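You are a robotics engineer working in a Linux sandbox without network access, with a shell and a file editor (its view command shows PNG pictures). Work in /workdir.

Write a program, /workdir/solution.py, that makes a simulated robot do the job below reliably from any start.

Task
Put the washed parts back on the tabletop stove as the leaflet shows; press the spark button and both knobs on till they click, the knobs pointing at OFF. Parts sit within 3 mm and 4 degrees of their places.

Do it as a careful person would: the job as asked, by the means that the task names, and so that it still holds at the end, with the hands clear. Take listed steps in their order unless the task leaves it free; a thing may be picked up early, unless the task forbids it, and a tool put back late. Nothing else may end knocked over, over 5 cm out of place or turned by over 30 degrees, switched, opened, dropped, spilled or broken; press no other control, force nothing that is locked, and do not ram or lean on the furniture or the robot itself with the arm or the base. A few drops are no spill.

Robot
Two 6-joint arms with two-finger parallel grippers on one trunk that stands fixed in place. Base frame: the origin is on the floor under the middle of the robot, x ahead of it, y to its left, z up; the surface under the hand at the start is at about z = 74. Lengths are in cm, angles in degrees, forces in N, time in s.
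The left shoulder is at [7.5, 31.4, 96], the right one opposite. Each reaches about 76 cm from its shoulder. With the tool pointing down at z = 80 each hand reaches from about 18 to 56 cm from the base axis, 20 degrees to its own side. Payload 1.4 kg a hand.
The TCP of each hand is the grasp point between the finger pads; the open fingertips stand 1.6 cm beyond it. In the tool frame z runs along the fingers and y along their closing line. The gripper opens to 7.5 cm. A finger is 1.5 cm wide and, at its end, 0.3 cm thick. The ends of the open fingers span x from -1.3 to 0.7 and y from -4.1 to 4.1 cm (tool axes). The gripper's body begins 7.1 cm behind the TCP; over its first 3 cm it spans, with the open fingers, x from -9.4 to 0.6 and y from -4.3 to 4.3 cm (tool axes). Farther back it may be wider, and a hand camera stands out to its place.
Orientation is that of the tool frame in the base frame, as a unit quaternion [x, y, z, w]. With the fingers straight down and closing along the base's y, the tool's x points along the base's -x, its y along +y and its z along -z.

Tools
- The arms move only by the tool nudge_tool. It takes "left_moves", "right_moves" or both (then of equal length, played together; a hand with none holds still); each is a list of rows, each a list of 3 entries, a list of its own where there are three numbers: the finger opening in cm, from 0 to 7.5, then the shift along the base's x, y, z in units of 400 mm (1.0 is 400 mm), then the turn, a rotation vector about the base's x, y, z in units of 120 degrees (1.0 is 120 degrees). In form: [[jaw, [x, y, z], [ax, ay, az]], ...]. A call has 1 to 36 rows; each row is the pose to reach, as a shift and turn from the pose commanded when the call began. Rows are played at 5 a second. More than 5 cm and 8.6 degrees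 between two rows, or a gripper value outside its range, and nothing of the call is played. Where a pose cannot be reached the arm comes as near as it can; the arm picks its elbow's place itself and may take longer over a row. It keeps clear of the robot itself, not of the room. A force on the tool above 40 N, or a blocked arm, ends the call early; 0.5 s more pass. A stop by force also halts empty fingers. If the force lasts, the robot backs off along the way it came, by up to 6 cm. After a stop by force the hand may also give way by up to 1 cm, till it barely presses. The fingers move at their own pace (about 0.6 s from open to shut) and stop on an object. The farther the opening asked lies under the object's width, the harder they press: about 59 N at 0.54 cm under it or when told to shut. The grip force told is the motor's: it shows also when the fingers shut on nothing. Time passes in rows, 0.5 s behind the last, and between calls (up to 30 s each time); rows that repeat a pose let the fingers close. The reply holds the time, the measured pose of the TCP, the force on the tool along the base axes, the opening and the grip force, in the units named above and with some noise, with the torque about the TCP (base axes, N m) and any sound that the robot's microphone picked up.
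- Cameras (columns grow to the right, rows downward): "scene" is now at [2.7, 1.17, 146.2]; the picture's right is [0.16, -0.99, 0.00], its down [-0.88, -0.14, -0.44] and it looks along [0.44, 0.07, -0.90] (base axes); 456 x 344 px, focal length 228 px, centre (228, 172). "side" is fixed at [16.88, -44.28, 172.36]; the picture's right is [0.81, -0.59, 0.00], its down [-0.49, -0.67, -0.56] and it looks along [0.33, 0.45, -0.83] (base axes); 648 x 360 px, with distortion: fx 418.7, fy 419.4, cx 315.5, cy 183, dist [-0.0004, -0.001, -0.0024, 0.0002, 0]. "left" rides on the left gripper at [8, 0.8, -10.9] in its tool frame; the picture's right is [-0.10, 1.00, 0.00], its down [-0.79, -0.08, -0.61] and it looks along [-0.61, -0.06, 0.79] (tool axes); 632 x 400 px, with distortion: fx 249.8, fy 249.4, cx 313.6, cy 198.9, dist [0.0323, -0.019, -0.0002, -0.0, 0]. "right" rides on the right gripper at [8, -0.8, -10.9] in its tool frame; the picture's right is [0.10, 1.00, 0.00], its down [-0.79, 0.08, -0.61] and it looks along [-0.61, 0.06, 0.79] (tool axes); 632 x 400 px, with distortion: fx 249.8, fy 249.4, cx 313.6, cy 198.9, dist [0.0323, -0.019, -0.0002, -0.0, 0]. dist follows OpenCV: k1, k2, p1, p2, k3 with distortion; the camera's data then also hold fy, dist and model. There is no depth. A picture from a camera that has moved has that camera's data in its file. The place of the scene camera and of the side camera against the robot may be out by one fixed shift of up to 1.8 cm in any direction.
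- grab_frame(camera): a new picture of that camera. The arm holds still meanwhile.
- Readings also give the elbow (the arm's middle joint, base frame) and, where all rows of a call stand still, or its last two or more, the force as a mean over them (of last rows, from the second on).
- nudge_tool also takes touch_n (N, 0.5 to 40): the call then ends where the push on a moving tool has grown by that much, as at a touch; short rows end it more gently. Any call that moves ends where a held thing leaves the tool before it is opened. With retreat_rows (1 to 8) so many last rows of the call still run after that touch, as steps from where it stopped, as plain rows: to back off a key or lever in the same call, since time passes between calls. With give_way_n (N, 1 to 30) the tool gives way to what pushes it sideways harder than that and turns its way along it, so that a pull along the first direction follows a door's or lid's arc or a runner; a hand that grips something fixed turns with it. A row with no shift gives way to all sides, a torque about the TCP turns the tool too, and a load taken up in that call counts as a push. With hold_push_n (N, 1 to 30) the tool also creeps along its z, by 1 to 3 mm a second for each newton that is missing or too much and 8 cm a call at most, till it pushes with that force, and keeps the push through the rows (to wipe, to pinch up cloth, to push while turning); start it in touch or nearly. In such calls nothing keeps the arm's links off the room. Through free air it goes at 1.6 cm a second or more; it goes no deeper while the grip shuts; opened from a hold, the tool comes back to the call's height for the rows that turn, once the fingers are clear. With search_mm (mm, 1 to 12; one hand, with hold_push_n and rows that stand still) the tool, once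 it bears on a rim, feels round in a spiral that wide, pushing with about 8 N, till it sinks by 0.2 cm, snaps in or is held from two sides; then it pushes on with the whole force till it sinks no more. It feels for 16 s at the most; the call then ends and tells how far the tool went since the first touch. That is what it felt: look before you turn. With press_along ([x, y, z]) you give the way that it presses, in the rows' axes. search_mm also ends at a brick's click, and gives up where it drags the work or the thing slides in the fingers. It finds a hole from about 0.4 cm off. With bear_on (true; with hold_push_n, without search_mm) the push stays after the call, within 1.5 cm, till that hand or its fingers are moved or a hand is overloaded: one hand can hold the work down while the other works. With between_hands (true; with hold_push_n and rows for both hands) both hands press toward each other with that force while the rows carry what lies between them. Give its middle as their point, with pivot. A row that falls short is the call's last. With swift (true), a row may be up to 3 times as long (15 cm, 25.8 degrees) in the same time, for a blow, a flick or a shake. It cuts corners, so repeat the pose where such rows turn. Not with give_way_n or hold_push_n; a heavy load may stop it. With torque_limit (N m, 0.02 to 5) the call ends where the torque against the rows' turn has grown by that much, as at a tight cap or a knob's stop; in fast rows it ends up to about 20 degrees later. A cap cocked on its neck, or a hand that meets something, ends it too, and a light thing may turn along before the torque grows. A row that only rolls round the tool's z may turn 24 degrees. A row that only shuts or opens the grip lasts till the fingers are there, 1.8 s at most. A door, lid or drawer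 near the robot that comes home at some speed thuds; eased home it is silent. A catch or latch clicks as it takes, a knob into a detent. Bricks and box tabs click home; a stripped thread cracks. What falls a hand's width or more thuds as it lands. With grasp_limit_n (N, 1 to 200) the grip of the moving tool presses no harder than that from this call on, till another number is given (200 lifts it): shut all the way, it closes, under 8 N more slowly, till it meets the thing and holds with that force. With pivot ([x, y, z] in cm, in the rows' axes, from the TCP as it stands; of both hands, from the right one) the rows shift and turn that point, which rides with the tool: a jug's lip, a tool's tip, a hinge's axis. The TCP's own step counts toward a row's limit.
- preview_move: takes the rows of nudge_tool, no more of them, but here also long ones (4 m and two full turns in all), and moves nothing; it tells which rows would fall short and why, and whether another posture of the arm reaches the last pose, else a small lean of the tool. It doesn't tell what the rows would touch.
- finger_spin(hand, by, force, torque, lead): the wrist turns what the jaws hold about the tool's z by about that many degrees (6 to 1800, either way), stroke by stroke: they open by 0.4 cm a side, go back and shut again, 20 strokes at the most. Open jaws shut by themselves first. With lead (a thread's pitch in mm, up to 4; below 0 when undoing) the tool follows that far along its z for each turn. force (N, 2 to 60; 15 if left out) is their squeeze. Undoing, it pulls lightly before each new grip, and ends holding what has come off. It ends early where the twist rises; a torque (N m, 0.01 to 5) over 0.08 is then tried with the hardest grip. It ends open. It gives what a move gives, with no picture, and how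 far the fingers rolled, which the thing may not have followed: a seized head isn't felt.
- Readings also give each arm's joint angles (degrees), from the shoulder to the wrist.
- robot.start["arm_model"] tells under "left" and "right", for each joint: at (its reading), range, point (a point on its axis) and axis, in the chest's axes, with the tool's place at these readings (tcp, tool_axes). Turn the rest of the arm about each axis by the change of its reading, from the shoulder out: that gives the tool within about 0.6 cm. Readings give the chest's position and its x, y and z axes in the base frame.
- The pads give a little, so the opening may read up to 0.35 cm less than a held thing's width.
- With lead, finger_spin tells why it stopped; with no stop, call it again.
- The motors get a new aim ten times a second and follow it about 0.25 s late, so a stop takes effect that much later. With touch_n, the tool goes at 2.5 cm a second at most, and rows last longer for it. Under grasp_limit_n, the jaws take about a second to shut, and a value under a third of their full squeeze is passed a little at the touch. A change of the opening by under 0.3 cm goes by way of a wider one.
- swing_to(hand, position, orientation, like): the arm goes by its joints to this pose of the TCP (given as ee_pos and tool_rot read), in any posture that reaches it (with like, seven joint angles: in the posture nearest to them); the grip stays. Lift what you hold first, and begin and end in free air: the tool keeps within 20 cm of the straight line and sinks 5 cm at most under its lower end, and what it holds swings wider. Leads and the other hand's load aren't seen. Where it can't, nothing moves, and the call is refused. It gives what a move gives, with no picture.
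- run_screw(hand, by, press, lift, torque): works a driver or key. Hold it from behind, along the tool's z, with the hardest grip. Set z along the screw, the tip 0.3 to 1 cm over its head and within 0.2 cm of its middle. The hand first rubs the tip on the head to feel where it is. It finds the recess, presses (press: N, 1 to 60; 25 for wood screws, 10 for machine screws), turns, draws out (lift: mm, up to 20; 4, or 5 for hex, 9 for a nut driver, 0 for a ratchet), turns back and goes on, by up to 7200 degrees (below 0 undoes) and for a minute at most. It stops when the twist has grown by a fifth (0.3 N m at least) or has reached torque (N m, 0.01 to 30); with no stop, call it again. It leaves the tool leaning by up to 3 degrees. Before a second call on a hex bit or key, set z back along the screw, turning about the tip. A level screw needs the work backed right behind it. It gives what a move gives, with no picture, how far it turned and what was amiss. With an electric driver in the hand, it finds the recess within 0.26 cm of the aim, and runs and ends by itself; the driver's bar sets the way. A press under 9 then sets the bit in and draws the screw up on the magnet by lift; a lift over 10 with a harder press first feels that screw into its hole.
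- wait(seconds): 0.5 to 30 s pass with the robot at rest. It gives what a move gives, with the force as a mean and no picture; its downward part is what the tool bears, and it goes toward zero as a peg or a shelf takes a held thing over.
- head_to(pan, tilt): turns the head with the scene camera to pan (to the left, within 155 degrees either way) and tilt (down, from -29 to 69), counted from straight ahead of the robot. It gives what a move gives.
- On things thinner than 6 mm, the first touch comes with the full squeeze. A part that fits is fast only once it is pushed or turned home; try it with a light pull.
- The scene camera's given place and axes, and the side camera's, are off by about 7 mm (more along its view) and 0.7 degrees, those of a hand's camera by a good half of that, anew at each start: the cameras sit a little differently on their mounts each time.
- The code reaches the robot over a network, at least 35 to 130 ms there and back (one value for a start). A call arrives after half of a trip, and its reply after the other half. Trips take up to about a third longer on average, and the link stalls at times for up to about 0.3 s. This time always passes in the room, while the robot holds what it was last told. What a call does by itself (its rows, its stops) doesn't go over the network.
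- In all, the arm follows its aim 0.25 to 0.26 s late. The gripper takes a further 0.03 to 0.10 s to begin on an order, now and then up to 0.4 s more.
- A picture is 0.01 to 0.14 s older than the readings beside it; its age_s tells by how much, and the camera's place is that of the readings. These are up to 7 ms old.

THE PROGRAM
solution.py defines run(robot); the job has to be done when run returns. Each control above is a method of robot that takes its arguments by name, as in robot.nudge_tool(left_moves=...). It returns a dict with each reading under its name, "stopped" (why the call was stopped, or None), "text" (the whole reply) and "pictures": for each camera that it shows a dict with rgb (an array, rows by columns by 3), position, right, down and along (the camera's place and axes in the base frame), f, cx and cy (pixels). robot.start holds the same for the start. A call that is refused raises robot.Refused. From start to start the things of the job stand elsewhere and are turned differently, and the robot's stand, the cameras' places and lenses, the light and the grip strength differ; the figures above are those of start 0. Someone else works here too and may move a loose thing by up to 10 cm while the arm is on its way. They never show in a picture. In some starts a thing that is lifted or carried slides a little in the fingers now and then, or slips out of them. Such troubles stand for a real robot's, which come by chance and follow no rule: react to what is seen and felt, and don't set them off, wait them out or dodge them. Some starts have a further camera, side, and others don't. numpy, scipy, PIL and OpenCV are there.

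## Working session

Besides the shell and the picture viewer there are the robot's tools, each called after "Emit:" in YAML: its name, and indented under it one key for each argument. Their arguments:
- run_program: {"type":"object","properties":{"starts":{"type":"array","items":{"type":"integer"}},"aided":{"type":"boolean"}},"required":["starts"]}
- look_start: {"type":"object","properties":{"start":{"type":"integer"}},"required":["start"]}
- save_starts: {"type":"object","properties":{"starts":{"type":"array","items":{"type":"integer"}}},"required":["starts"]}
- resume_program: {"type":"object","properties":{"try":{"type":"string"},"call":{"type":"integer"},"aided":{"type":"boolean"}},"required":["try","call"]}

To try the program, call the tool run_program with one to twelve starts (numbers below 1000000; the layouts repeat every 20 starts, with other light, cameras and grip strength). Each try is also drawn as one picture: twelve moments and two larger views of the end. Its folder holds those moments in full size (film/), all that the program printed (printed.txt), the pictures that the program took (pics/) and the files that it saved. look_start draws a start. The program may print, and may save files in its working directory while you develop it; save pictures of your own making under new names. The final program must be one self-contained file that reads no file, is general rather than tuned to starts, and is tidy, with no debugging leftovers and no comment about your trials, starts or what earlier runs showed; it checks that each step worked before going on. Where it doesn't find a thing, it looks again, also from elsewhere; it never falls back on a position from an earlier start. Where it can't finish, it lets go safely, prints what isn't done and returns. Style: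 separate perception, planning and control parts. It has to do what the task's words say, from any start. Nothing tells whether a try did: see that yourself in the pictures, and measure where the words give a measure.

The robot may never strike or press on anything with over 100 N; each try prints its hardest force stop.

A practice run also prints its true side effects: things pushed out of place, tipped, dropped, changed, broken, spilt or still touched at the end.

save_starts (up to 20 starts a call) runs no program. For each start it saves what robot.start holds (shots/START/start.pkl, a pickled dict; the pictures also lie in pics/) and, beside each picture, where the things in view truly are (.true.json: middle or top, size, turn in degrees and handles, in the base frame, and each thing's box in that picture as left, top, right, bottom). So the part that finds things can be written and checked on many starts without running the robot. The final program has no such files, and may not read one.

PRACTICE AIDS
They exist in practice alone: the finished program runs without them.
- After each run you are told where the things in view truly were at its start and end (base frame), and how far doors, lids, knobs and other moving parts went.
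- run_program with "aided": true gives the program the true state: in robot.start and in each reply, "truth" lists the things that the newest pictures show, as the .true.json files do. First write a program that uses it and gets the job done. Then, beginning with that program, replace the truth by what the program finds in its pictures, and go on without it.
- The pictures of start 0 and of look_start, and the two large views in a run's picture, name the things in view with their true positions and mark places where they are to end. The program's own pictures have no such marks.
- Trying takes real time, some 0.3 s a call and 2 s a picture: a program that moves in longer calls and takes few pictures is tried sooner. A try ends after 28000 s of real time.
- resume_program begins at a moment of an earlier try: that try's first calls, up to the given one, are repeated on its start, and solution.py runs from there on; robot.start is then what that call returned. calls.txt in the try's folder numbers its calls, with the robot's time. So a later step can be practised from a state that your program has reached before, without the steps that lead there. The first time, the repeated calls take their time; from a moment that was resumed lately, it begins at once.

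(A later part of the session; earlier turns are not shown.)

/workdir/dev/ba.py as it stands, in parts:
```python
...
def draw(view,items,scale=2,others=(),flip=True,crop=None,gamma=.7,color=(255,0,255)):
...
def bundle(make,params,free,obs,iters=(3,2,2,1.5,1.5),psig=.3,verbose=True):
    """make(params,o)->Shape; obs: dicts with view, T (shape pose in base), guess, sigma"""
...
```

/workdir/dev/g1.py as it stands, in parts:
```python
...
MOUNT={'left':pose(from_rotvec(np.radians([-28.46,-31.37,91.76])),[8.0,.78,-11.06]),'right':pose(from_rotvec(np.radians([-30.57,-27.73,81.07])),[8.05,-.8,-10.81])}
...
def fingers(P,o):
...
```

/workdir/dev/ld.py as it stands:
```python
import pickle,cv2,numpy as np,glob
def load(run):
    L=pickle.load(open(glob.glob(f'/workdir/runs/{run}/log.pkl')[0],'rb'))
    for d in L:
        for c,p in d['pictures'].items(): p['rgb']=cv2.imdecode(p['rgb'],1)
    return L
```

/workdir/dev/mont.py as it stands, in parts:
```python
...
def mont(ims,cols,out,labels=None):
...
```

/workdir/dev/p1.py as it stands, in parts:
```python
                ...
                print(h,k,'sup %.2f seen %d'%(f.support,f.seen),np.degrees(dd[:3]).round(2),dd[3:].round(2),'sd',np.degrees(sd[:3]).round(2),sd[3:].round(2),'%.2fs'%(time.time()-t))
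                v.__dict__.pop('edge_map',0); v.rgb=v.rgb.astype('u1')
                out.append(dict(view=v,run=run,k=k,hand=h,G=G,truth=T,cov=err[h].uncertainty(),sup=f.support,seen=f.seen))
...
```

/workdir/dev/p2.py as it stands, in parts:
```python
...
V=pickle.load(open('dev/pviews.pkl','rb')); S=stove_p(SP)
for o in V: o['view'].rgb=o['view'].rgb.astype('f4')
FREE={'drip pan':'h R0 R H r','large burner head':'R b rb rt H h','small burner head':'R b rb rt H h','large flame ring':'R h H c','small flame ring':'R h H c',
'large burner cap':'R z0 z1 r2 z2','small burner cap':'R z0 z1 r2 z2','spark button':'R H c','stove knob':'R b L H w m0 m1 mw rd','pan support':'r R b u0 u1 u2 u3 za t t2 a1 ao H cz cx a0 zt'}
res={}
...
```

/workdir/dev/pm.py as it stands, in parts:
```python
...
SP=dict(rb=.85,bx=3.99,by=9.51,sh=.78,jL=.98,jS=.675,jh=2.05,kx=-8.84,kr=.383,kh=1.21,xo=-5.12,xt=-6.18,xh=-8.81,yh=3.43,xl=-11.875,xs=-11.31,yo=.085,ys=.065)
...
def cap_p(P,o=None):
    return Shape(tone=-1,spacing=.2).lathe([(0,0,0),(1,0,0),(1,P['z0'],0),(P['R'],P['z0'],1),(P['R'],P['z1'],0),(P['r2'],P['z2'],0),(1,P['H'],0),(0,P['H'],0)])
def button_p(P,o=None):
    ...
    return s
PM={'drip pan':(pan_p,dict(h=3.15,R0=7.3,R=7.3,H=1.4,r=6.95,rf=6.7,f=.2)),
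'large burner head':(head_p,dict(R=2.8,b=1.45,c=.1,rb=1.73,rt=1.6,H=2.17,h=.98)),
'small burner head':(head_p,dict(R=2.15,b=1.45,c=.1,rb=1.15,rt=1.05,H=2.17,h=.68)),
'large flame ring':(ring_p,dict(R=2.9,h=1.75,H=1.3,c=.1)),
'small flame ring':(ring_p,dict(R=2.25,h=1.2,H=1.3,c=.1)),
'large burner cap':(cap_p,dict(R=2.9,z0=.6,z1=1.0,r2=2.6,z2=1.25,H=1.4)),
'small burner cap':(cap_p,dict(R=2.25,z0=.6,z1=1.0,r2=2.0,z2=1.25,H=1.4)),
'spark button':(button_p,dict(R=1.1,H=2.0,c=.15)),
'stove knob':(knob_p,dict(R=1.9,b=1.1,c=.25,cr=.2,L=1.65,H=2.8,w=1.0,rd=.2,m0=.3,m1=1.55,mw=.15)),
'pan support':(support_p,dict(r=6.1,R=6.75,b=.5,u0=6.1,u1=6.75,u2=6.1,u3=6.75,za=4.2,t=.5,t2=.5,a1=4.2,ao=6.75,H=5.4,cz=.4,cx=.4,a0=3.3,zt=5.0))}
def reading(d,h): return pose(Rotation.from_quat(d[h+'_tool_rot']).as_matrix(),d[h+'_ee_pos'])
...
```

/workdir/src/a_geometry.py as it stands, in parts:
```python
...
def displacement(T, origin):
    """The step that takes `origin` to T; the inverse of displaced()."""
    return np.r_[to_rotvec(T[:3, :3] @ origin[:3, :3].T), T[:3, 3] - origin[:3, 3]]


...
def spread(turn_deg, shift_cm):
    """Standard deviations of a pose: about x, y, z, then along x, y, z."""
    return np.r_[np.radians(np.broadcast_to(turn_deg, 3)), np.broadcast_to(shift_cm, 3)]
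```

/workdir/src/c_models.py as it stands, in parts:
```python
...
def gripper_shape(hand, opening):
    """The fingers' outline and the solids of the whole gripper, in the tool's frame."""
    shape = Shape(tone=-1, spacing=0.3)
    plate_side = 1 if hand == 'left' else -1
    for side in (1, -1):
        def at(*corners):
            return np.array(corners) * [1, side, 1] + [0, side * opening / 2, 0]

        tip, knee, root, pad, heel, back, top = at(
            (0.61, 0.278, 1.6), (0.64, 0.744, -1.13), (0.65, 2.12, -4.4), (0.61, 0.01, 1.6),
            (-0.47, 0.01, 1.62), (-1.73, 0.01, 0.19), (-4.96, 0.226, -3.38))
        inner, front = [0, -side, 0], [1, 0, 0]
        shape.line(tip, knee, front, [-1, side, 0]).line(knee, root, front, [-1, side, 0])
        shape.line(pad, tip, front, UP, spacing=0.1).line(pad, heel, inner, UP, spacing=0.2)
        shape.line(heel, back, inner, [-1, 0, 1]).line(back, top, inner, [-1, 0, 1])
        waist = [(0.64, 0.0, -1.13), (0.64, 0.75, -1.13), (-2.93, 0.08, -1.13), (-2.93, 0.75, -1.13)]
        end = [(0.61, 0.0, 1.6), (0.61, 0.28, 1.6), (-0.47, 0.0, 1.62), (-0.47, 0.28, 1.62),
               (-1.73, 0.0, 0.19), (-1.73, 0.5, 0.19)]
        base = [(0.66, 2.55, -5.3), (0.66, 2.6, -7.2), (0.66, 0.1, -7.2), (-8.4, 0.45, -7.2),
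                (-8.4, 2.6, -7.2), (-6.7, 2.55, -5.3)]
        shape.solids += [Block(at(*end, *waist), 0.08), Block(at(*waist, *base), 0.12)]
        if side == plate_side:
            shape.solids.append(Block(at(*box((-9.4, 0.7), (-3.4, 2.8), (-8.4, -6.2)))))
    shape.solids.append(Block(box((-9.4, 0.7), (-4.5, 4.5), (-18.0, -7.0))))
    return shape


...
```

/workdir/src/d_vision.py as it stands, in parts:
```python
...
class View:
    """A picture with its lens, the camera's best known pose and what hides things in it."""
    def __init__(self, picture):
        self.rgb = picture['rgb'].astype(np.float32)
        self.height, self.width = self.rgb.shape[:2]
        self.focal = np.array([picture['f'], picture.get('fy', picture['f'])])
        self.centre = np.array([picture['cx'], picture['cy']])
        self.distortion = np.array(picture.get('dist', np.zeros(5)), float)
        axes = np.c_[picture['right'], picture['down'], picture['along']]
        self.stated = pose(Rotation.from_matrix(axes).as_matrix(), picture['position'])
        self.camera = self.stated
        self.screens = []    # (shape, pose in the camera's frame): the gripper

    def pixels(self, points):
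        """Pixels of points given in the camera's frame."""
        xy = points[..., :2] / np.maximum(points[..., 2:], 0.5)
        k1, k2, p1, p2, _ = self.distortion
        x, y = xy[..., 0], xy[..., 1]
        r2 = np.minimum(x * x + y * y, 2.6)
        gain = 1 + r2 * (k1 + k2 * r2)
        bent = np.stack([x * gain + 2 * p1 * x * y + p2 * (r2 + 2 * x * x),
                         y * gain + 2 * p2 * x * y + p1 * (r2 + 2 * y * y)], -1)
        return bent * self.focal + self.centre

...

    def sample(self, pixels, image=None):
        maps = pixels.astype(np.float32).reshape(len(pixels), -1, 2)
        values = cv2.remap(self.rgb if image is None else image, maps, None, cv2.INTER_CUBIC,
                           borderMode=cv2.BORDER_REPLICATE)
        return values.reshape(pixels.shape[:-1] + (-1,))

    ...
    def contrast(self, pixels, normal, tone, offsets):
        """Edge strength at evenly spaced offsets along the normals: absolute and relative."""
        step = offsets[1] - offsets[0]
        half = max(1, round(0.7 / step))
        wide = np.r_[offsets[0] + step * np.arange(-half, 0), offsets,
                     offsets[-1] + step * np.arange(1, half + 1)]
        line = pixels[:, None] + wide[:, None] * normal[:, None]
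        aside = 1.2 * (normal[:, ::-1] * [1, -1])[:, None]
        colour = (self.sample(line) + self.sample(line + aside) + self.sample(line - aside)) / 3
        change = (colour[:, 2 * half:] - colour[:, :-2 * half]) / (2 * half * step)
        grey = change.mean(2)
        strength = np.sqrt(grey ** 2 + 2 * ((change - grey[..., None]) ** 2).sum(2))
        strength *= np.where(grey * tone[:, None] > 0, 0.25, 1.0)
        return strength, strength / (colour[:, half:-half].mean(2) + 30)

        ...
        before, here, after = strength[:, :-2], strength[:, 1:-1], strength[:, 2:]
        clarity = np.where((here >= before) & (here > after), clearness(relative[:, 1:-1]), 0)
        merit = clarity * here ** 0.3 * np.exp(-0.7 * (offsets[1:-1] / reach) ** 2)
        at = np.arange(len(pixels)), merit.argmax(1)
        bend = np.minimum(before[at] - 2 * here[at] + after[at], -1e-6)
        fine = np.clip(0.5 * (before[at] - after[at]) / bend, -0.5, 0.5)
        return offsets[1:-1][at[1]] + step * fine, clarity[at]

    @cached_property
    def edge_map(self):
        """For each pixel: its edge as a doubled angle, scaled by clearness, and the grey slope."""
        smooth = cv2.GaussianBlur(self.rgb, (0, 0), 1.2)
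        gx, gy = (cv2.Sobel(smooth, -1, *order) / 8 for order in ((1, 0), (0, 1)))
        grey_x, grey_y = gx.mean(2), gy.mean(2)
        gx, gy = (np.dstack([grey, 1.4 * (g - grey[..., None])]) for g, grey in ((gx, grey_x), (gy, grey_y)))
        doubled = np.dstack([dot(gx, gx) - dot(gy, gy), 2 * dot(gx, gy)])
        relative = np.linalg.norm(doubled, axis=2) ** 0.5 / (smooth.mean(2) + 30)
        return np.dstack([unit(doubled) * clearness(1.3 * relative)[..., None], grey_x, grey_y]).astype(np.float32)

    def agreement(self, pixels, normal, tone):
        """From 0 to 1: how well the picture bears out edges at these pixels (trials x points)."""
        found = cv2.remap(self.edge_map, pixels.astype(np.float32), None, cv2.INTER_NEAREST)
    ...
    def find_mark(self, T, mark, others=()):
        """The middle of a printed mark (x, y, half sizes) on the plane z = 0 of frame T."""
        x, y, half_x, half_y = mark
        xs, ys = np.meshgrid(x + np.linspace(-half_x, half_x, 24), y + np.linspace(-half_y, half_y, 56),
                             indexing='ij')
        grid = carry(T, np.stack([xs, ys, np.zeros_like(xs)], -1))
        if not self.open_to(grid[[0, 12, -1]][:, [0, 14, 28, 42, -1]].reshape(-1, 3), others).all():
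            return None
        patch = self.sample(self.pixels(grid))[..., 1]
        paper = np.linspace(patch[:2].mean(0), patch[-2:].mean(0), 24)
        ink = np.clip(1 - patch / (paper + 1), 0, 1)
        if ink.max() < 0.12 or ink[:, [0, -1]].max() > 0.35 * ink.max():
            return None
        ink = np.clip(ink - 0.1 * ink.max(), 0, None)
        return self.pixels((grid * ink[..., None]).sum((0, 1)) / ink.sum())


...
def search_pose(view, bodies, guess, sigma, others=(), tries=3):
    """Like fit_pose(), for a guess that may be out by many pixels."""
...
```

View /workdir/v/a.png

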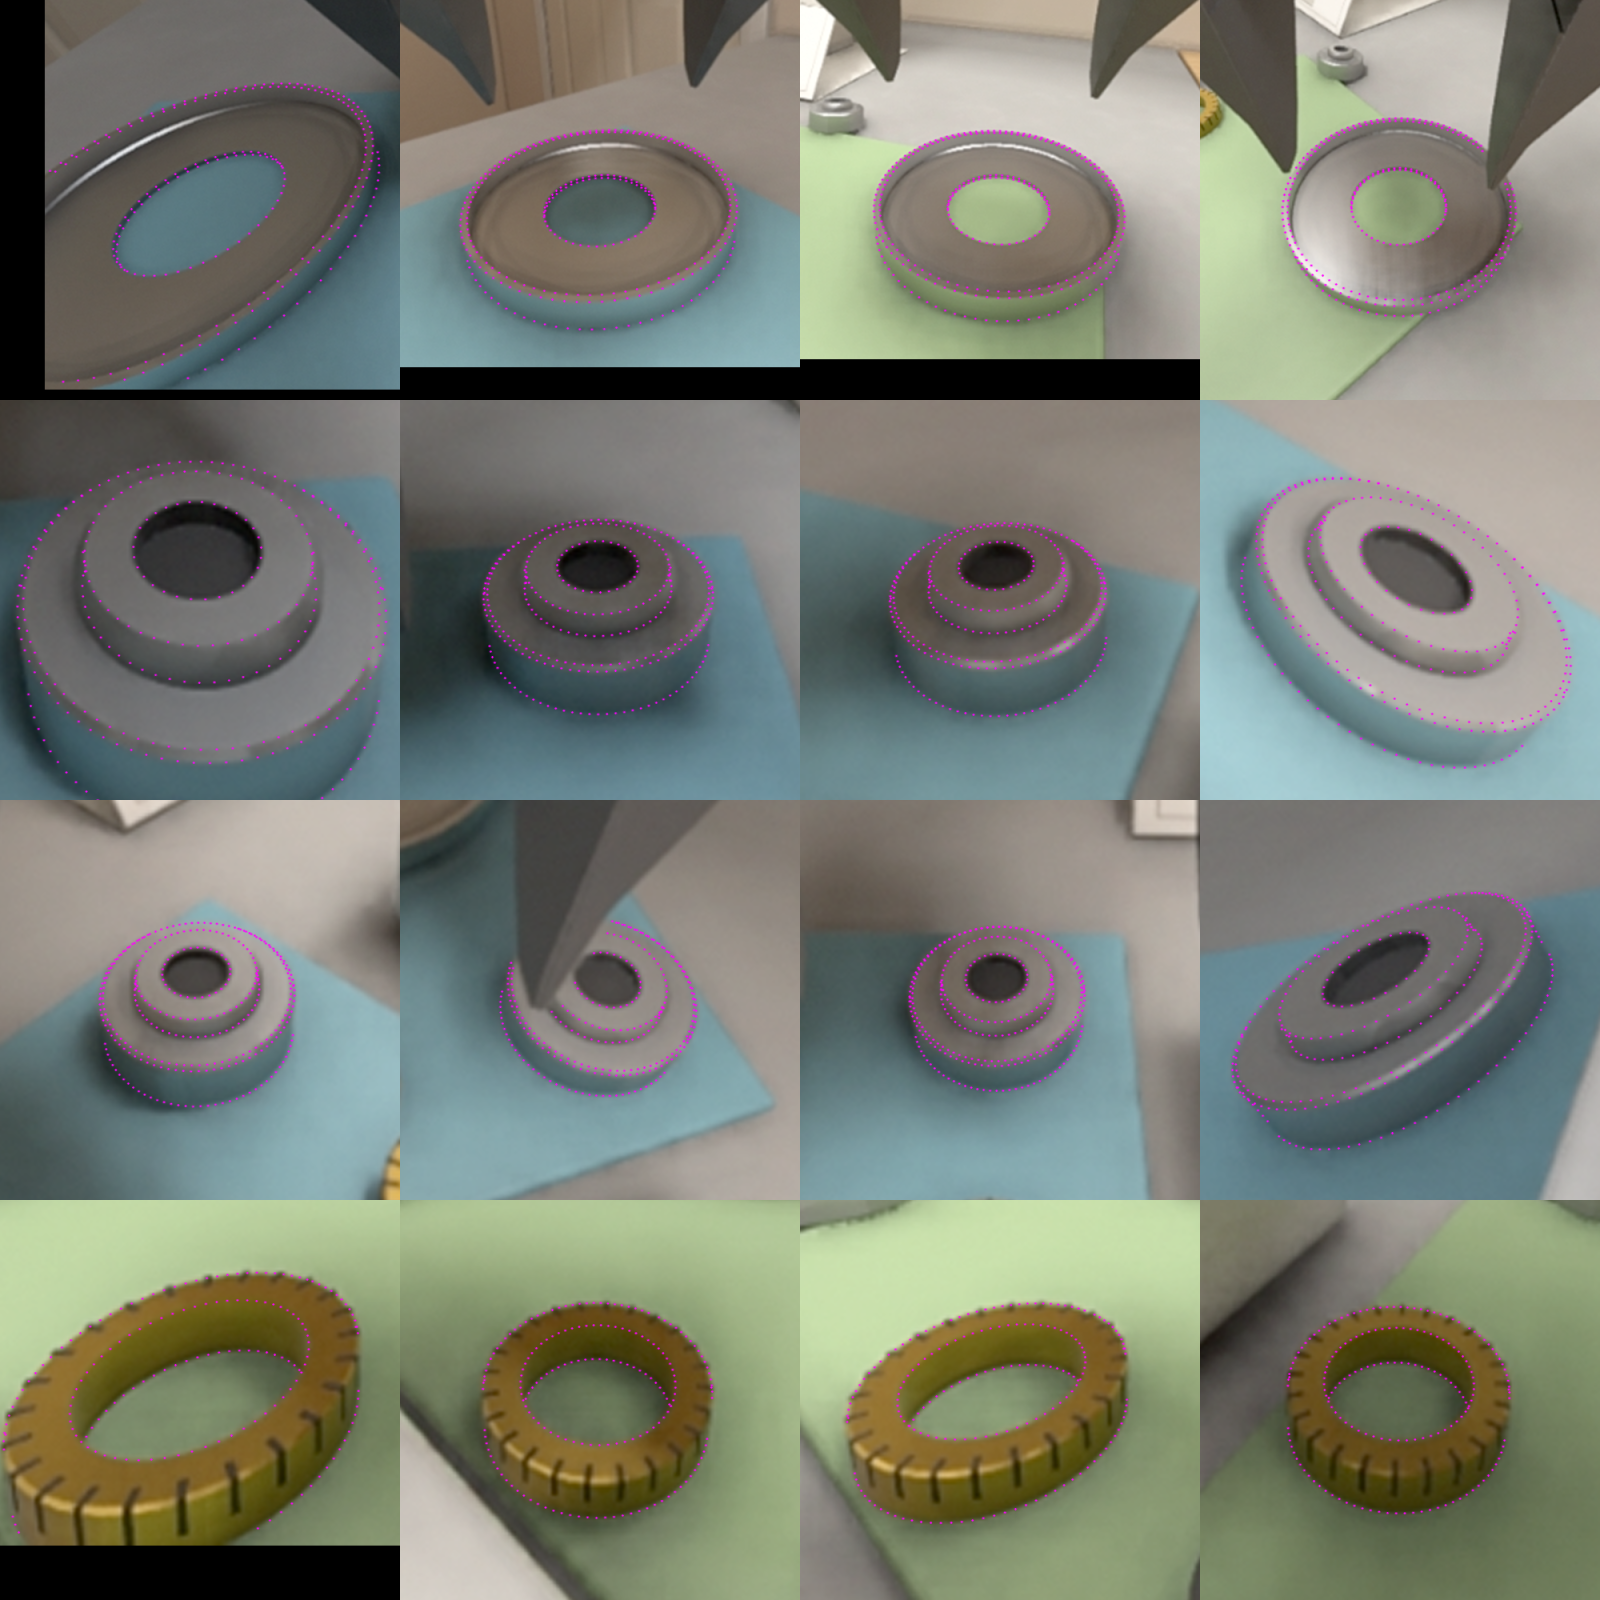

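View /workdir/v/b.png

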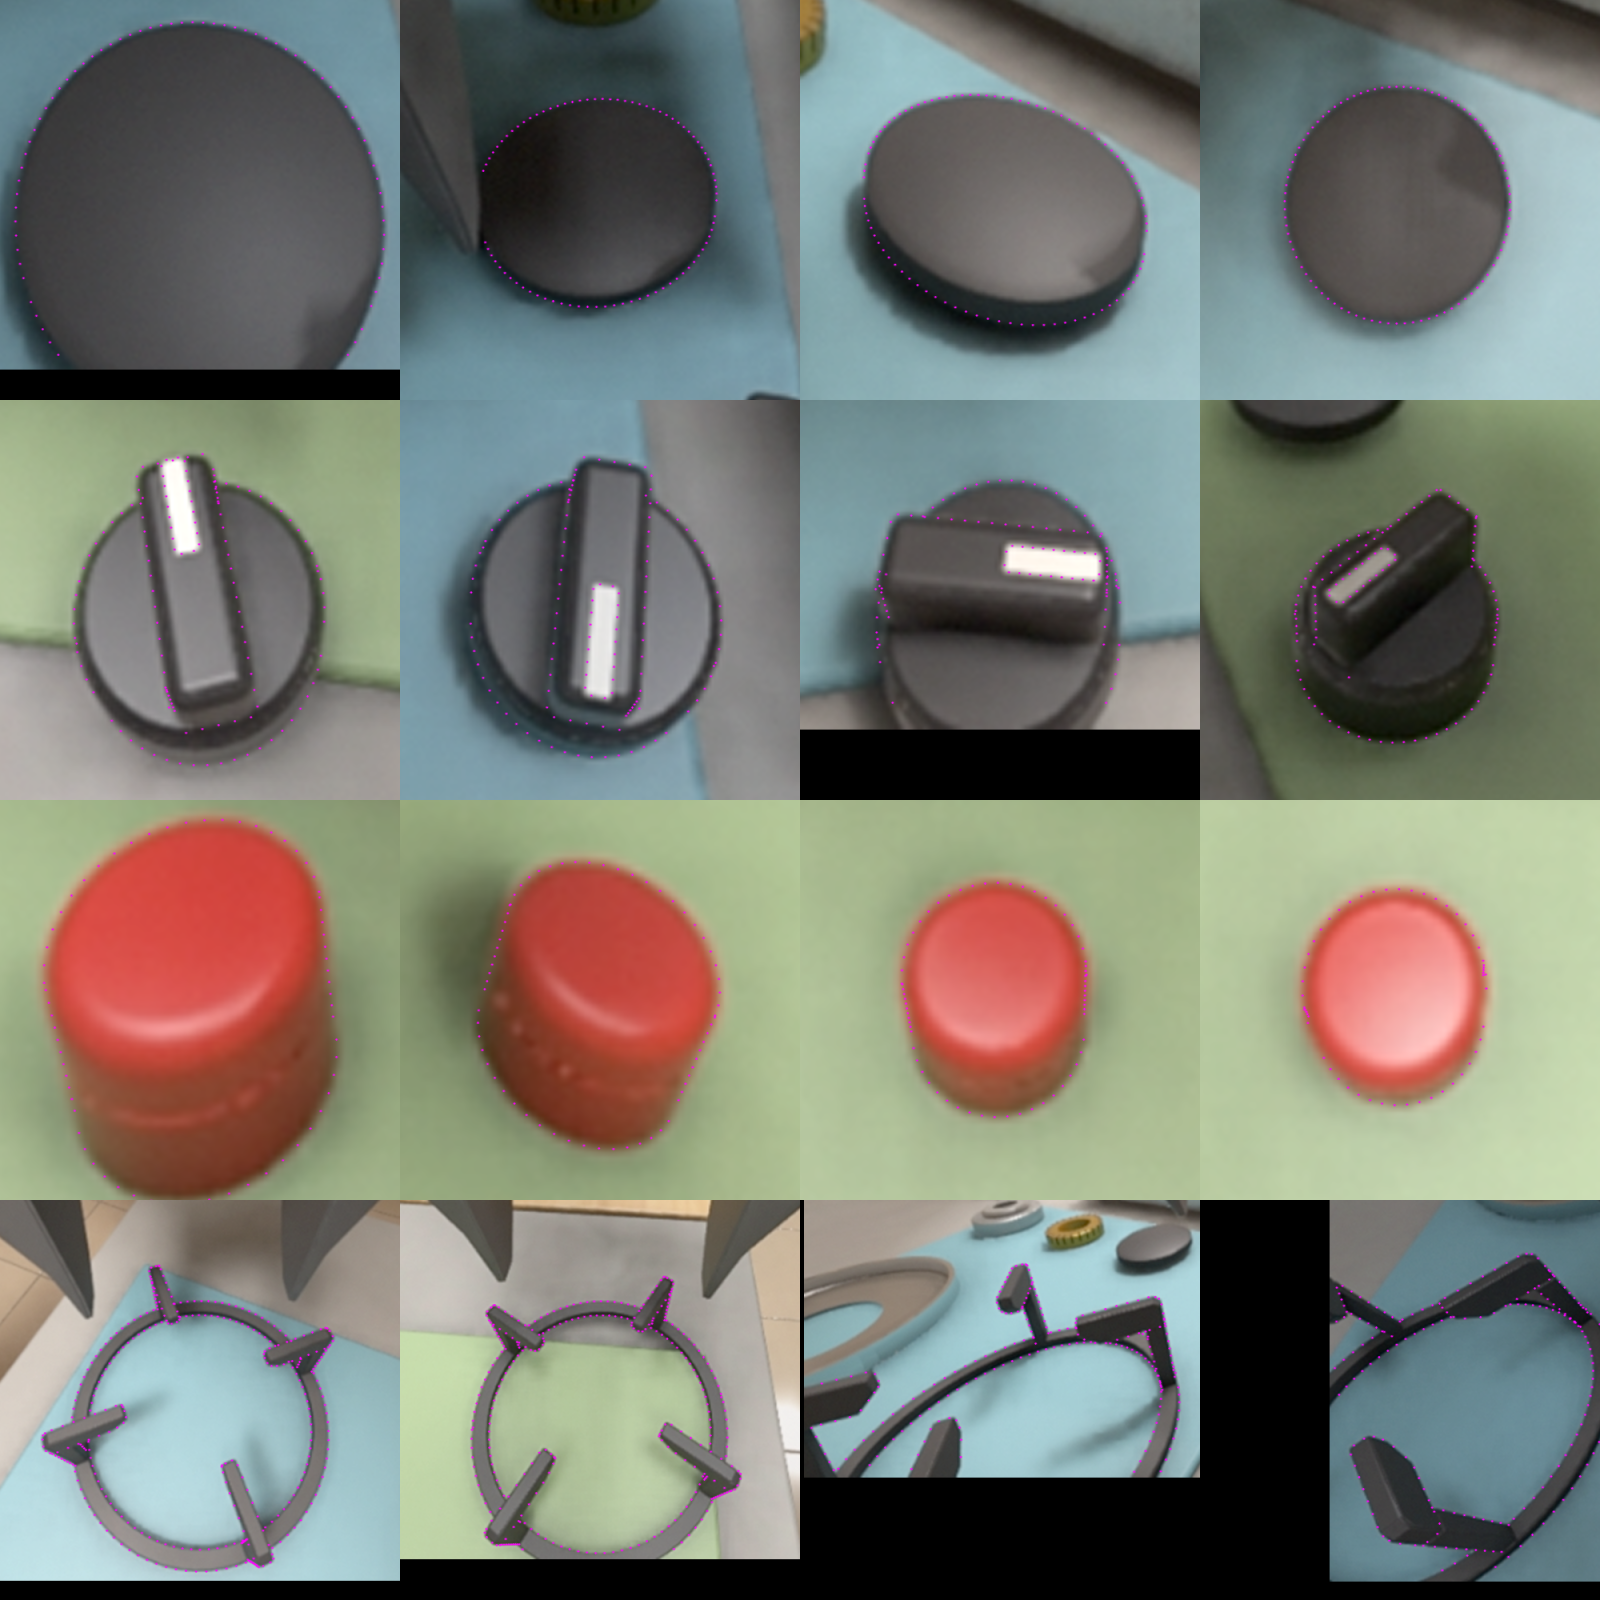

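```bash
cd /workdir && cat > dev/t4.py <<'EOF'
exec(open('/workdir/dev/ba.py').read()); exec(open('/workdir/dev/pm.py').read())
import io,contextlib
class _U(pickle.Unpickler):
    pass
P,obs=pickle.load(open('dev/sobs3.pkl','rb'))
for o in obs: o['view'].screens=[(gripper_shape(o['name'][1],7.5),o['view'].screens[0][1])]
for g in(1,2.2):
  for key in sorted({o['name'][:2] for o in obs}):
    L=[dict(o) for o in obs if o['name'][:2]==key][:12]
    for o in L:
        v=o['view']
        if not hasattr(v,'raw'): v.raw=v.rgb
        v.rgb=(255*(v.raw/255)**g).astype('f4')
    print(g,key,end=' '); 
    b=io.StringIO()
    with contextlib.redirect_stdout(b): bundle(stove_p,SP,['kr','jL','jS','kh','jh'],L,iters=(2,1.5,1.5),verbose=False)
    print(b.getvalue().split('\n')[0])
EOF
python3 dev/t4.py
```

```text
1 ('003_start2', 'left') kr=0.383, jL=0.982, jS=0.673, kh=1.220, jh=2.054
1 ('003_start2', 'right') kr=0.390, jL=0.970, jS=0.684, kh=1.211, jh=2.058
1 ('003_start7', 'left') kr=0.386, jL=0.982, jS=0.676, kh=1.215, jh=2.058
1 ('003_start7', 'right') kr=0.371, jL=0.936, jS=0.667, kh=1.205, jh=2.035
2.2 ('003_start2', 'left') kr=0.399, jL=0.999, jS=0.697, kh=1.226, jh=2.068
2.2 ('003_start2', 'right') kr=0.400, jL=0.993, jS=0.697, kh=1.223, jh=2.071
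2.2 ('003_start7', 'left') kr=0.400, jL=0.999, jS=0.696, kh=1.216, jh=2.067
2.2 ('003_start7', 'right') kr=0.400, jL=0.999, jS=0.701, kh=1.222, jh=2.070
```

```bash
cd /workdir && cat dev/g1.py && python3 - <<'EOF'
s=open('src/d_vision.py').read()
s=s.replace("""        self.rgb = picture['rgb'].astype(np.float32)
""","""        self.rgb = picture['rgb']
""")
s=s.replace('''    def pixels(self, points):''','''    @cached_property
    def light(self):
        """The picture in linear light, in which blur leaves an edge in its place."""
        return (255 * np.linspace(0, 1, 256) ** 2.2).astype(np.float32)[self.rgb]

    def pixels(self, points):''')
s=s.replace('''    def sample(self, pixels, image=None):
        maps = pixels.astype(np.float32).reshape(len(pixels), -1, 2)
        values = cv2.remap(self.rgb if image is None else image, maps, None, cv2.INTER_CUBIC,
                           borderMode=cv2.BORDER_REPLICATE)
        return values.reshape(pixels.shape[:-1] + (-1,))''','''    def sample(self, pixels):
        maps = pixels.astype(np.float32).reshape(len(pixels), -1, 2)
        values = cv2.remap(self.light, maps, None, cv2.INTER_CUBIC, borderMode=cv2.BORDER_REPLICATE)
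        return np.maximum(values, 0).reshape(pixels.shape[:-1] + (3,))''')
s=s.replace("return strength, strength / (colour[:, half:-half].mean(2) + 30)","return strength, strength / (2.2 * (colour[:, half:-half].mean(2) + 3.5))")
s=s.replace("smooth = cv2.GaussianBlur(self.rgb, (0, 0), 1.2)","smooth = cv2.GaussianBlur(self.rgb.astype(np.float32), (0, 0), 1.2)")
s=s.replace("if ink.max() < 0.12 or","if ink.max() < 0.22 or")
open('src/d_vision.py','w').write(s)
EOF
```

```text
exec(open('/workdir/dev/ba.py').read())
MOUNT={'left':pose(from_rotvec(np.radians([-28.46,-31.37,91.76])),[8.0,.78,-11.06]),'right':pose(from_rotvec(np.radians([-30.57,-27.73,81.07])),[8.05,-.8,-10.81])}
FP=dict(tx=.6,tz=1.6,ty=.27,bx=-1.0,bz=1.6,kx=.75,ky=.7,kz=-1.4,ux=-7,uz=-6,uy=0.05,iy=0.0,ax=-.3,ay=2.8,az=-4.2,cx=.5,cy=2.5,cz=-5.1,mx=-2.6,mz=-1,my=0.0)
def fingers(P,o):
    s=Shape(tone=-1,spacing=.3); w=o['w']; sa=1 if o['hand']=='left' else -1
    for sg in(1,-1):
        f=lambda x,y,z:np.array([x,sg*(w/2+y),z])
        tip=f(P['tx'],P['ty'],P['tz']);k=f(P['kx'],P['ky'],P['kz'])
        k2=f(P['ax'],P['ay'],P['az']) if sg==sa else f(P['cx'],P['cy'],P['cz'])
        out=[-.3,sg,0.3];inn=[0,-sg,0]
        s.line(tip,k,[1,0,0],[-1,sg,0]).line(k,k2,[1,0,0],[-1,sg,0])
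        s.line(f(P['tx'],P['iy'],P['tz']),tip,[1,0,0],[0,0,1],spacing=.1)
        b=f(P['bx'],P['iy'],P['bz']);m=f(P['mx'],P['my'],P['mz'])
        s.line(f(P['tx'],P['iy'],P['tz']),b,inn,[0,0,1],spacing=.2).line(b,m,inn,[-1,0,1]).line(m,m+(f(P['ux'],P['uy'],P['uz'])-m)*.6,inn,[-1,0,1])
    return s
obs=[]
def add(p,hand,w,name):
    v=View(p);v.camera=MOUNT[hand]
    o=dict(view=v,hand=hand,w=w,key=(hand,w),guess=np.eye(4),sigma=spread(.3,.3),name=name)
    s=fingers(FP,o);o['T']=fit_pose(v,[(s,np.eye(4))],np.eye(4),spread(.3,.4),(14,10,7,4,3)).pose; obs.append(o)
if __name__=='__main__':
  for run in('003_start2','003_start7'):
    L=load(run)
    for k,d in enumerate(L):
        if d['tag']=='finger':
            c=list(d['pictures'])[0]
            if L[k-1][c+'_grip_width']>1:
                add(d['pictures'][c],c,L[k-1][c+'_grip_width'],(run,k)); obs[-1]['group']=(run,c); obs[-1]['T']=[o for o in obs if o['group']==(run,c)][0]['T']
  FP=bundle(fingers,FP,list(FP),obs,(4,4,3,3,2,2,2,2),psig=.5)
  n=len(obs)
  for i in range(20):
    s=pickle.load(open(f'shots/{i}/start.pkl','rb'))
    for c in('left','right'): add(s['pictures'][c],c,7.5,(i,c))
  FP=bundle(fingers,FP,list(FP),obs,(4,3,2,2,2,2,2),psig=.5)
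  for o in obs: d=displacement(o['T'],np.eye(4)); print(o['name'],o['w'],np.degrees(d[:3]),d[3:],o['med'].round(2))
  for c in('left','right'):
    D=np.array([displacement(o['T'],np.eye(4)) for o in obs[n:] if o['hand']==c]); print(c,D.mean(0),D.std(0))
  pickle.dump(FP,open('dev/FP.pkl','wb'))
  mont([draw(o['view'],[(fingers(FP,o),o['T'])],3,crop=([0,0,-1],130)) for o in obs[:1]+obs[2:3]+obs[4:5]+obs[6:7]],2,'v/a.png')
```

```bash
cd /workdir && cat > dev/g2.py <<'EOF'
exec(open('/workdir/dev/g1.py').read().split("obs=[]")[0])
FP=pickle.load(open('dev/FP.pkl','rb')); print({k:round(float(v),3) for k,v in FP.items()})
obs=[]
def add(p,hand,w,name):
    v=View(p);v.camera=MOUNT[hand]
    o=dict(view=v,hand=hand,w=w,key=(hand,w),guess=np.eye(4),sigma=spread(.3,.3),name=name)
    f=search_pose(v,[(fingers(FP,o),np.eye(4))],np.eye(4),spread(.3,.4)); o['T']=f.pose; o['sup']=f.support; v.__dict__.pop('edge_map'); return o
for run in('003_start2','003_start7','004_start14'):
    L=load(run)
    for k,d in enumerate(L):
        if d['tag']=='finger':
            c=list(d['pictures'])[0]
            if L[k-1][c+'_grip_width']>1:
                o=add(d['pictures'][c],c,L[k-1][c+'_grip_width'],(run,k)); obs.append(o); o['group']=(run,c); o['T']=[o for o in obs if o['group']==(run,c)][0]['T']
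n=len(obs)
for i in range(20):
    s=pickle.load(open(f'shots/{i}/start.pkl','rb'))
    for c in('left','right'):
        o=add(s['pictures'][c],c,7.5,(i,c)); print(round(o['sup'],2),end=' ')
        if o['sup']>.7: obs.append(o)
print()
FP=bundle(fingers,FP,[k for k in FP if k not in('tz',)],obs,(3,2,2,2,2,1.5),psig=.3)
for c in('left','right'):
    D=np.array([displacement(o['T'],np.eye(4)) for o in obs[n:] if o['hand']==c]); print(c,len(D),D.mean(0),D.std(0))
pickle.dump(FP,open('dev/FP2.pkl','wb'))
mont([draw(o['view'],[(fingers(FP,o),o['T'])],3,crop=([0,0,-1],130)) for o in obs[:1]+obs[2:3]+obs[4:5]+obs[6:7]],2,'v/a.png')
EOF
python3 dev/g2.py
```

```text
{'tx': 0.609, 'tz': 1.495, 'ty': 0.278, 'bx': -0.468, 'bz': 1.522, 'kx': 0.641, 'ky': 0.744, 'kz': -1.233, 'ux': -7.122, 'uz': -5.865, 'uy': 0.372, 'iy': 0.01, 'ax': 0.634, 'ay': 2.119, 'az': -4.499, 'cx': 0.676, 'cy': 2.351, 'cz': -5.159, 'mx': -1.733, 'mz': 0.088, 'my': 0.006}
0.94 0.97 0.98 0.98 0.98 0.96 0.93 0.97 0.99 0.97 0.97 0.95 0.98 0.96 0.97 0.98 0.98 0.97 0.98 1.0 0.99 0.99 0.94 0.98 0.98 0.98 0.98 0.97 0.99 0.98 0.97 0.98 0.98 0.97 0.97 0.99 0.98 0.99 0.97 0.97 
reach 3 median 0.098
reach 2 median 0.073
reach 2 median 0.072
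reach 2 median 0.072
reach 2 median 0.071
reach 1.5 median 0.072
tx=0.615, ty=0.293, bx=-0.478, bz=1.527, kx=0.652, ky=0.753, kz=-1.248, ux=-7.117, uz=-5.870, uy=0.357, iy=0.002, ax=0.638, ay=2.121, az=-4.500, cx=0.670, cy=2.364, cz=-5.153, mx=-1.763, mz=0.113, my=0.003
 sd [0.044 0.008 0.047 0.024 0.044 0.009 0.034 0.205 0.228 0.019 0.007 0.05  0.119 0.277 0.05  0.118 0.278 0.065 0.06  0.006]
left 20 [ 0.001 -0.     0.001  0.    -0.024 -0.216] [0.004 0.002 0.002 0.305 0.305 0.287]
right 20 [ 0.002  0.    -0.     0.049 -0.039  0.176] [0.003 0.003 0.002 0.322 0.208 0.353]
```

View /workdir/v/a.png

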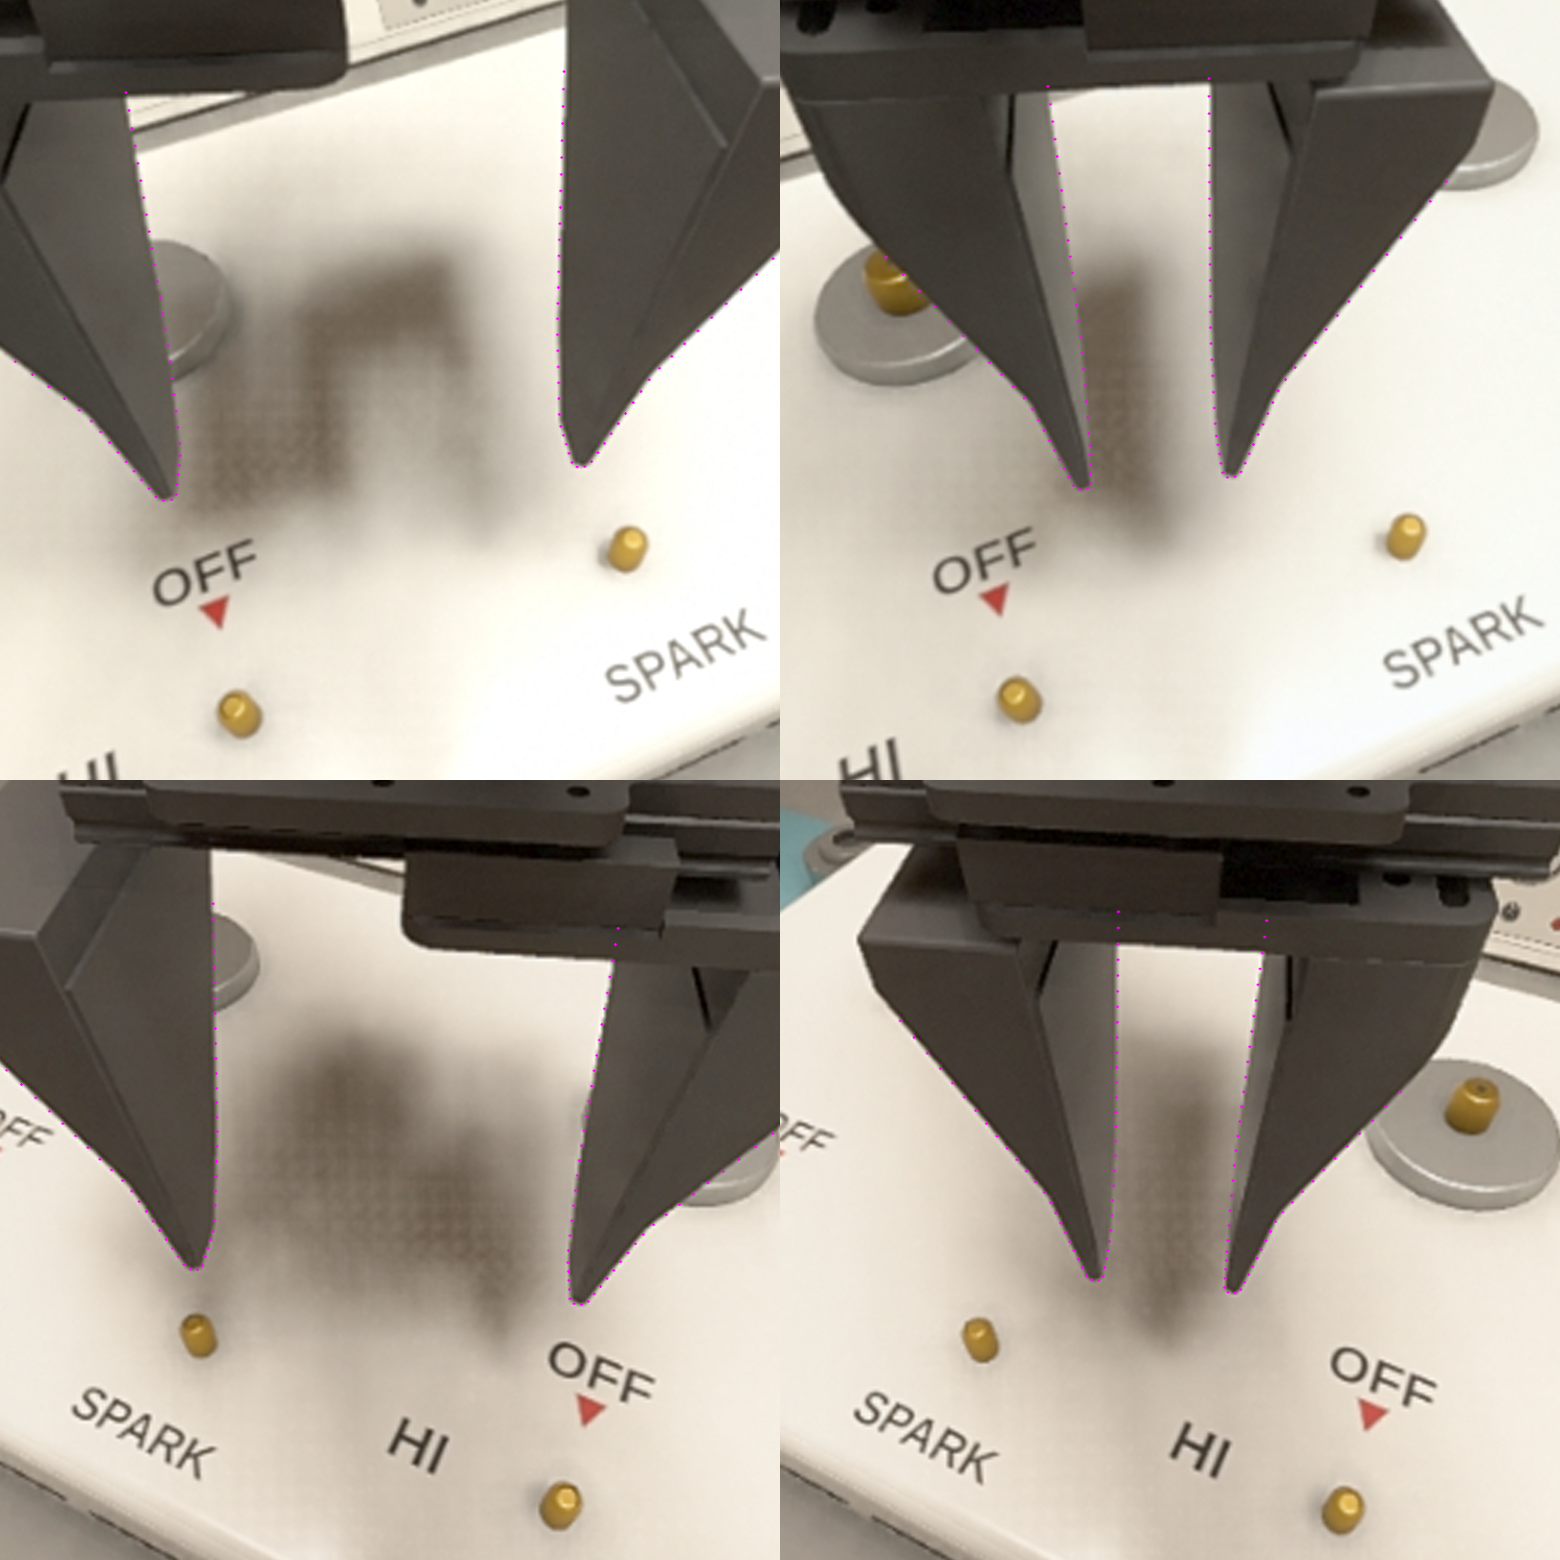

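```bash
cd /workdir && python3 - <<'EOF'
s=open('src/c_models.py').read()
s=s.replace("""            (0.61, 0.278, 1.6), (0.64, 0.744, -1.13), (0.65, 2.12, -4.4), (0.61, 0.01, 1.6),
            (-0.47, 0.01, 1.62), (-1.73, 0.01, 0.19), (-4.96, 0.226, -3.38))""","""            (0.615, 0.293, 1.6), (0.652, 0.753, -1.143), (0.65, 2.13, -4.4), (0.615, 0.0, 1.6),
            (-0.478, 0.0, 1.63), (-1.763, 0.0, 0.218), (-4.975, 0.215, -3.372))""")
open('src/c_models.py','w').write(s)
EOF
cat > dev/s4.py <<'EOF'
exec(open('/workdir/dev/ba.py').read()); exec(open('/workdir/dev/pm.py').read())
P,obs=pickle.load(open('dev/sobs3.pkl','rb'))
for o in obs: o['view'].screens=[(gripper_shape(o['name'][1],7.5),o['view'].screens[0][1])]; o['view'].rgb=o['view'].rgb.astype('u1')
for o in pickle.load(open('dev/pviews.pkl','rb')):
    if o['seen']>600: obs.append(dict(view=o['view'],T=o['G'],guess=o['G'],sigma=spread(5,3)))
SP.update(jL=1.0,jS=.7,kr=.4)
P=bundle(stove_p,SP,list(SP),obs,iters=(2,2,1.5,1.5,1.5))
EOF
python3 dev/s4.py
```

```text
reach 2 median 0.145
reach 2 median 0.094
reach 1.5 median 0.093
reach 1.5 median 0.093
reach 1.5 median 0.093
rb=0.892, bx=3.968, by=9.512, sh=0.812, jL=1.007, jS=0.704, jh=2.073, kx=-8.843, kr=0.401, kh=1.215, xo=-5.130, xt=-6.183, xh=-8.820, yh=3.426, xl=-11.879, xs=-11.314, yo=0.085, ys=0.061
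 sd [0.009 0.003 0.002 0.003 0.002 0.002 0.005 0.003 0.001 0.006 0.003 0.004 0.003 0.003 0.004 0.004 0.003 0.005]
```

```bash
cd /workdir && python3 - <<'EOF'
import re
s=open('dev/pm.py').read()
s=re.sub(r"SP=dict\(.*\)\n","SP=dict(rb=.89,bx=3.97,by=9.51,sh=.81,jL=1.005,jS=.703,jh=2.07,kx=-8.843,kr=.4,kh=1.215,xo=-5.13,xt=-6.183,xh=-8.82,yh=3.426,xl=-11.879,xs=-11.314,yo=.085,ys=.061)\n",s)
s=s.replace("(P['r2'],P['z2'],0),(1,P['H'],0),(0,P['H'],0)","(.6*P['R'],P['z2'],0),(0,P['H'],0)").replace("z0=.6,z1=1.0,r2=2.6,z2=1.25","z0=.62,z1=1.15,z2=1.32").replace("z0=.6,z1=1.0,r2=2.0,z2=1.25","z0=.62,z1=1.15,z2=1.32")
s=s.replace("h=1.75,H=1.3,c=.1","h=1.95,H=1.27,c=.06").replace("h=1.2,H=1.3,c=.1","h=1.3,H=1.27,c=.06")
s=s.replace("b=1.1,c=.25,cr=.2,L=1.65,H=2.8,w=1.0,rd=.2,m0=.3,m1=1.55,mw=.15","b=1.3,c=.25,cr=.2,L=1.67,H=2.78,w=1.14,rd=.3,m0=.19,m1=1.57,mw=.175")
s=s.replace("r=6.1,R=6.75,b=.5,u0=6.1,u1=6.75,u2=6.1,u3=6.75,za=4.2,t=.5,t2=.5,a1=4.2,ao=6.75,H=5.4,cz=.4,cx=.4,a0=3.3,zt=5.0","r=6.0,R=6.75,b=.5,u0=6.05,u1=6.68,u2=5.84,u3=6.68,za=4.0,t=.52,t2=.545,a1=4.03,ao=6.69,H=5.31,cz=.29,cx=.26,a0=3.35,zt=4.67")
s=s.replace("h=3.15,R0=7.3,R=7.3,H=1.4,r=6.95","h=3.1,R0=7.17,R=7.22,H=1.35,r=6.92")
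open('dev/pm.py','w').write(s)
s=open('dev/p2.py').read()
s=s.replace("for o in V: o['view'].rgb=o['view'].rgb.astype('f4')\n","").replace("R z0 z1 r2 z2","R z0 z1").replace("'h R0 R H r'","'h R0 R H r f'")
open('dev/p2.py','w').write(s)
s=open('dev/p1.py').read()
s=s.replace("v.rgb=v.rgb.astype('u1')","v.__dict__.pop('light',0)")
open('dev/p1.py','w').write(s)
EOF
python3 dev/p1.py | grep -v sup; python3 dev/p2.py | grep -v ' med\| sd \['
```

```text
004_start14 left 27 0.9628278125759873 [-0.003 -0.002  0.002  0.526 -0.289  0.244]
004_start14 right 90 0.9842879755489937 [-0.006 -0.004  0.001  0.337 -0.266  0.066]
[[ 0.151  0.303 -0.46   0.938 -0.474 -0.69 ]
 [ 0.001 -0.011 -0.001  0.321  0.141 -0.041]
 [-0.002  0.002 -0.     0.021  0.026 -0.237]
 [-0.031 -0.016 -0.004 -0.01  -0.055 -0.029]
 [ 0.     0.007  0.001  0.064  0.072  0.07 ]
 [ 0.    -0.    -0.    -0.005 -0.005  0.002]]
[[-0.315  0.207 -0.017  0.575  0.897 -0.823]
 [ 0.    -0.01  -0.001  0.354 -0.059  0.095]
 [ 0.     0.001  0.     0.015 -0.007 -0.173]
 [-0.065 -0.018 -0.003 -0.011 -0.037 -0.02 ]
 [ 0.     0.005 -0.001  0.047  0.069  0.07 ]
 [-0.    -0.    -0.     0.    -0.    -0.   ]]
002_start0 left 30 0.9912650952798839 [-0.003 -0.004  0.002  0.333  0.5    0.413]
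002_start0 right 47 0.971199633473 [-0.005 -0.006 -0.001 -0.308 -0.226 -0.204]
[[ 0.034  0.769  0.372  0.106  0.238 -0.466]
 [-0.001 -0.016 -0.001  0.317 -0.079  0.499]
 [-0.     0.    -0.     0.025  0.004 -0.204]
 [-0.109 -0.037  0.002 -0.002 -0.046 -0.032]
 [ 0.     0.001 -0.001  0.04   0.057  0.07 ]
 [-0.002 -0.001 -0.001 -0.028 -0.016  0.015]]
[[ 0.072  0.373 -0.217 -3.268  2.201 -1.612]
 [-0.004 -0.01  -0.002 -1.079 -0.756  0.189]
 [-0.     0.002 -0.     0.067 -0.003 -0.209]
 [-0.082 -0.027 -0.007  0.002 -0.049 -0.012]
 [ 0.     0.003  0.     0.056  0.052  0.07 ]
 [-0.001 -0.     0.    -0.011  0.012  0.023]]
drip pan 17 [0.8, 0.88, 0.87, 0.82, 0.86, 0.89, 0.71, 0.83, 0.9, 0.73, 0.86, 0.83, 0.81, 0.87, 0.87, 0.82, 0.87]
h=3.116, R0=7.140, R=7.206, H=1.409, r=6.912, f=0.310
large burner head 13 [0.75, 0.7, 0.79, 0.78, 0.79, 0.72, 0.72, 0.8, 0.85, 0.78, 0.83, 0.76, 0.7]
R=2.815, b=1.534, rb=1.796, rt=1.726, H=2.135, h=1.006
small burner head 4 [0.8, 0.77, 0.82, 0.29]
R=2.165, b=1.463, rb=1.140, rt=1.052, H=2.188, h=0.683
large flame ring 11 [0.94, 0.97, 0.95, 0.96, 0.96, 0.96, 0.98, 0.98, 0.98, 0.97, 0.98]
R=2.880, h=1.958, H=1.285, c=0.021
small flame ring 16 [0.9, 0.95, 0.97, 0.93, 0.84, 0.93, 0.93, 0.97, 0.98, 0.92, 0.99, 0.94, 0.97, 0.92, 0.88, 0.94]
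R=2.247, h=1.317, H=1.310, c=0.007
large burner cap 16 [0.7, 0.72, 0.86, 0.99, 0.92, 0.96, 0.8, 0.84, 0.99, 0.66, 0.95, 0.79, 0.92, 0.84, 0.88, 0.73]
R=2.911, z0=0.537, z1=1.174
small burner cap 15 [0.99, 0.98, 1.0, 0.98, 0.99, 0.99, 0.99, 0.99, 0.99, 0.98, 0.94, 1.0, 0.99, 0.99, 0.91]
R=2.250, z0=0.572, z1=1.193
spark button 19 [0.99, 0.99, 0.99, 0.99, 0.99, 0.99, 0.95, 0.99, 0.93, 0.99, 0.99, 0.99, 0.93, 0.97, 0.97, 0.99, 0.91, 0.99, 0.99]
R=1.097, H=1.971, c=0.198
stove knob 20 [0.9, 0.93, 0.91, 0.87, 0.9, 0.81, 0.86, 0.88, 0.84, 0.96, 0.91, 0.98, 0.97, 0.93, 0.93, 0.91, 0.91, 0.85, 0.85, 0.93]
R=1.905, b=1.330, L=1.688, H=2.774, w=1.179, m0=0.212, m1=1.561, mw=0.158, rd=0.354
pan support 20 [0.86, 0.88, 0.91, 0.91, 0.92, 0.92, 0.93, 0.89, 0.95, 0.92, 0.94, 0.93, 0.96, 0.94, 0.94, 0.96, 0.96, 0.96, 0.91, 0.9]
r=5.974, R=6.752, b=0.548, u0=6.032, u1=6.680, u2=5.815, u3=6.684, za=4.023, t=0.557, t2=0.569, a1=3.992, ao=6.687, H=5.345, cz=0.278, cx=0.249, a0=3.326, zt=4.688
```

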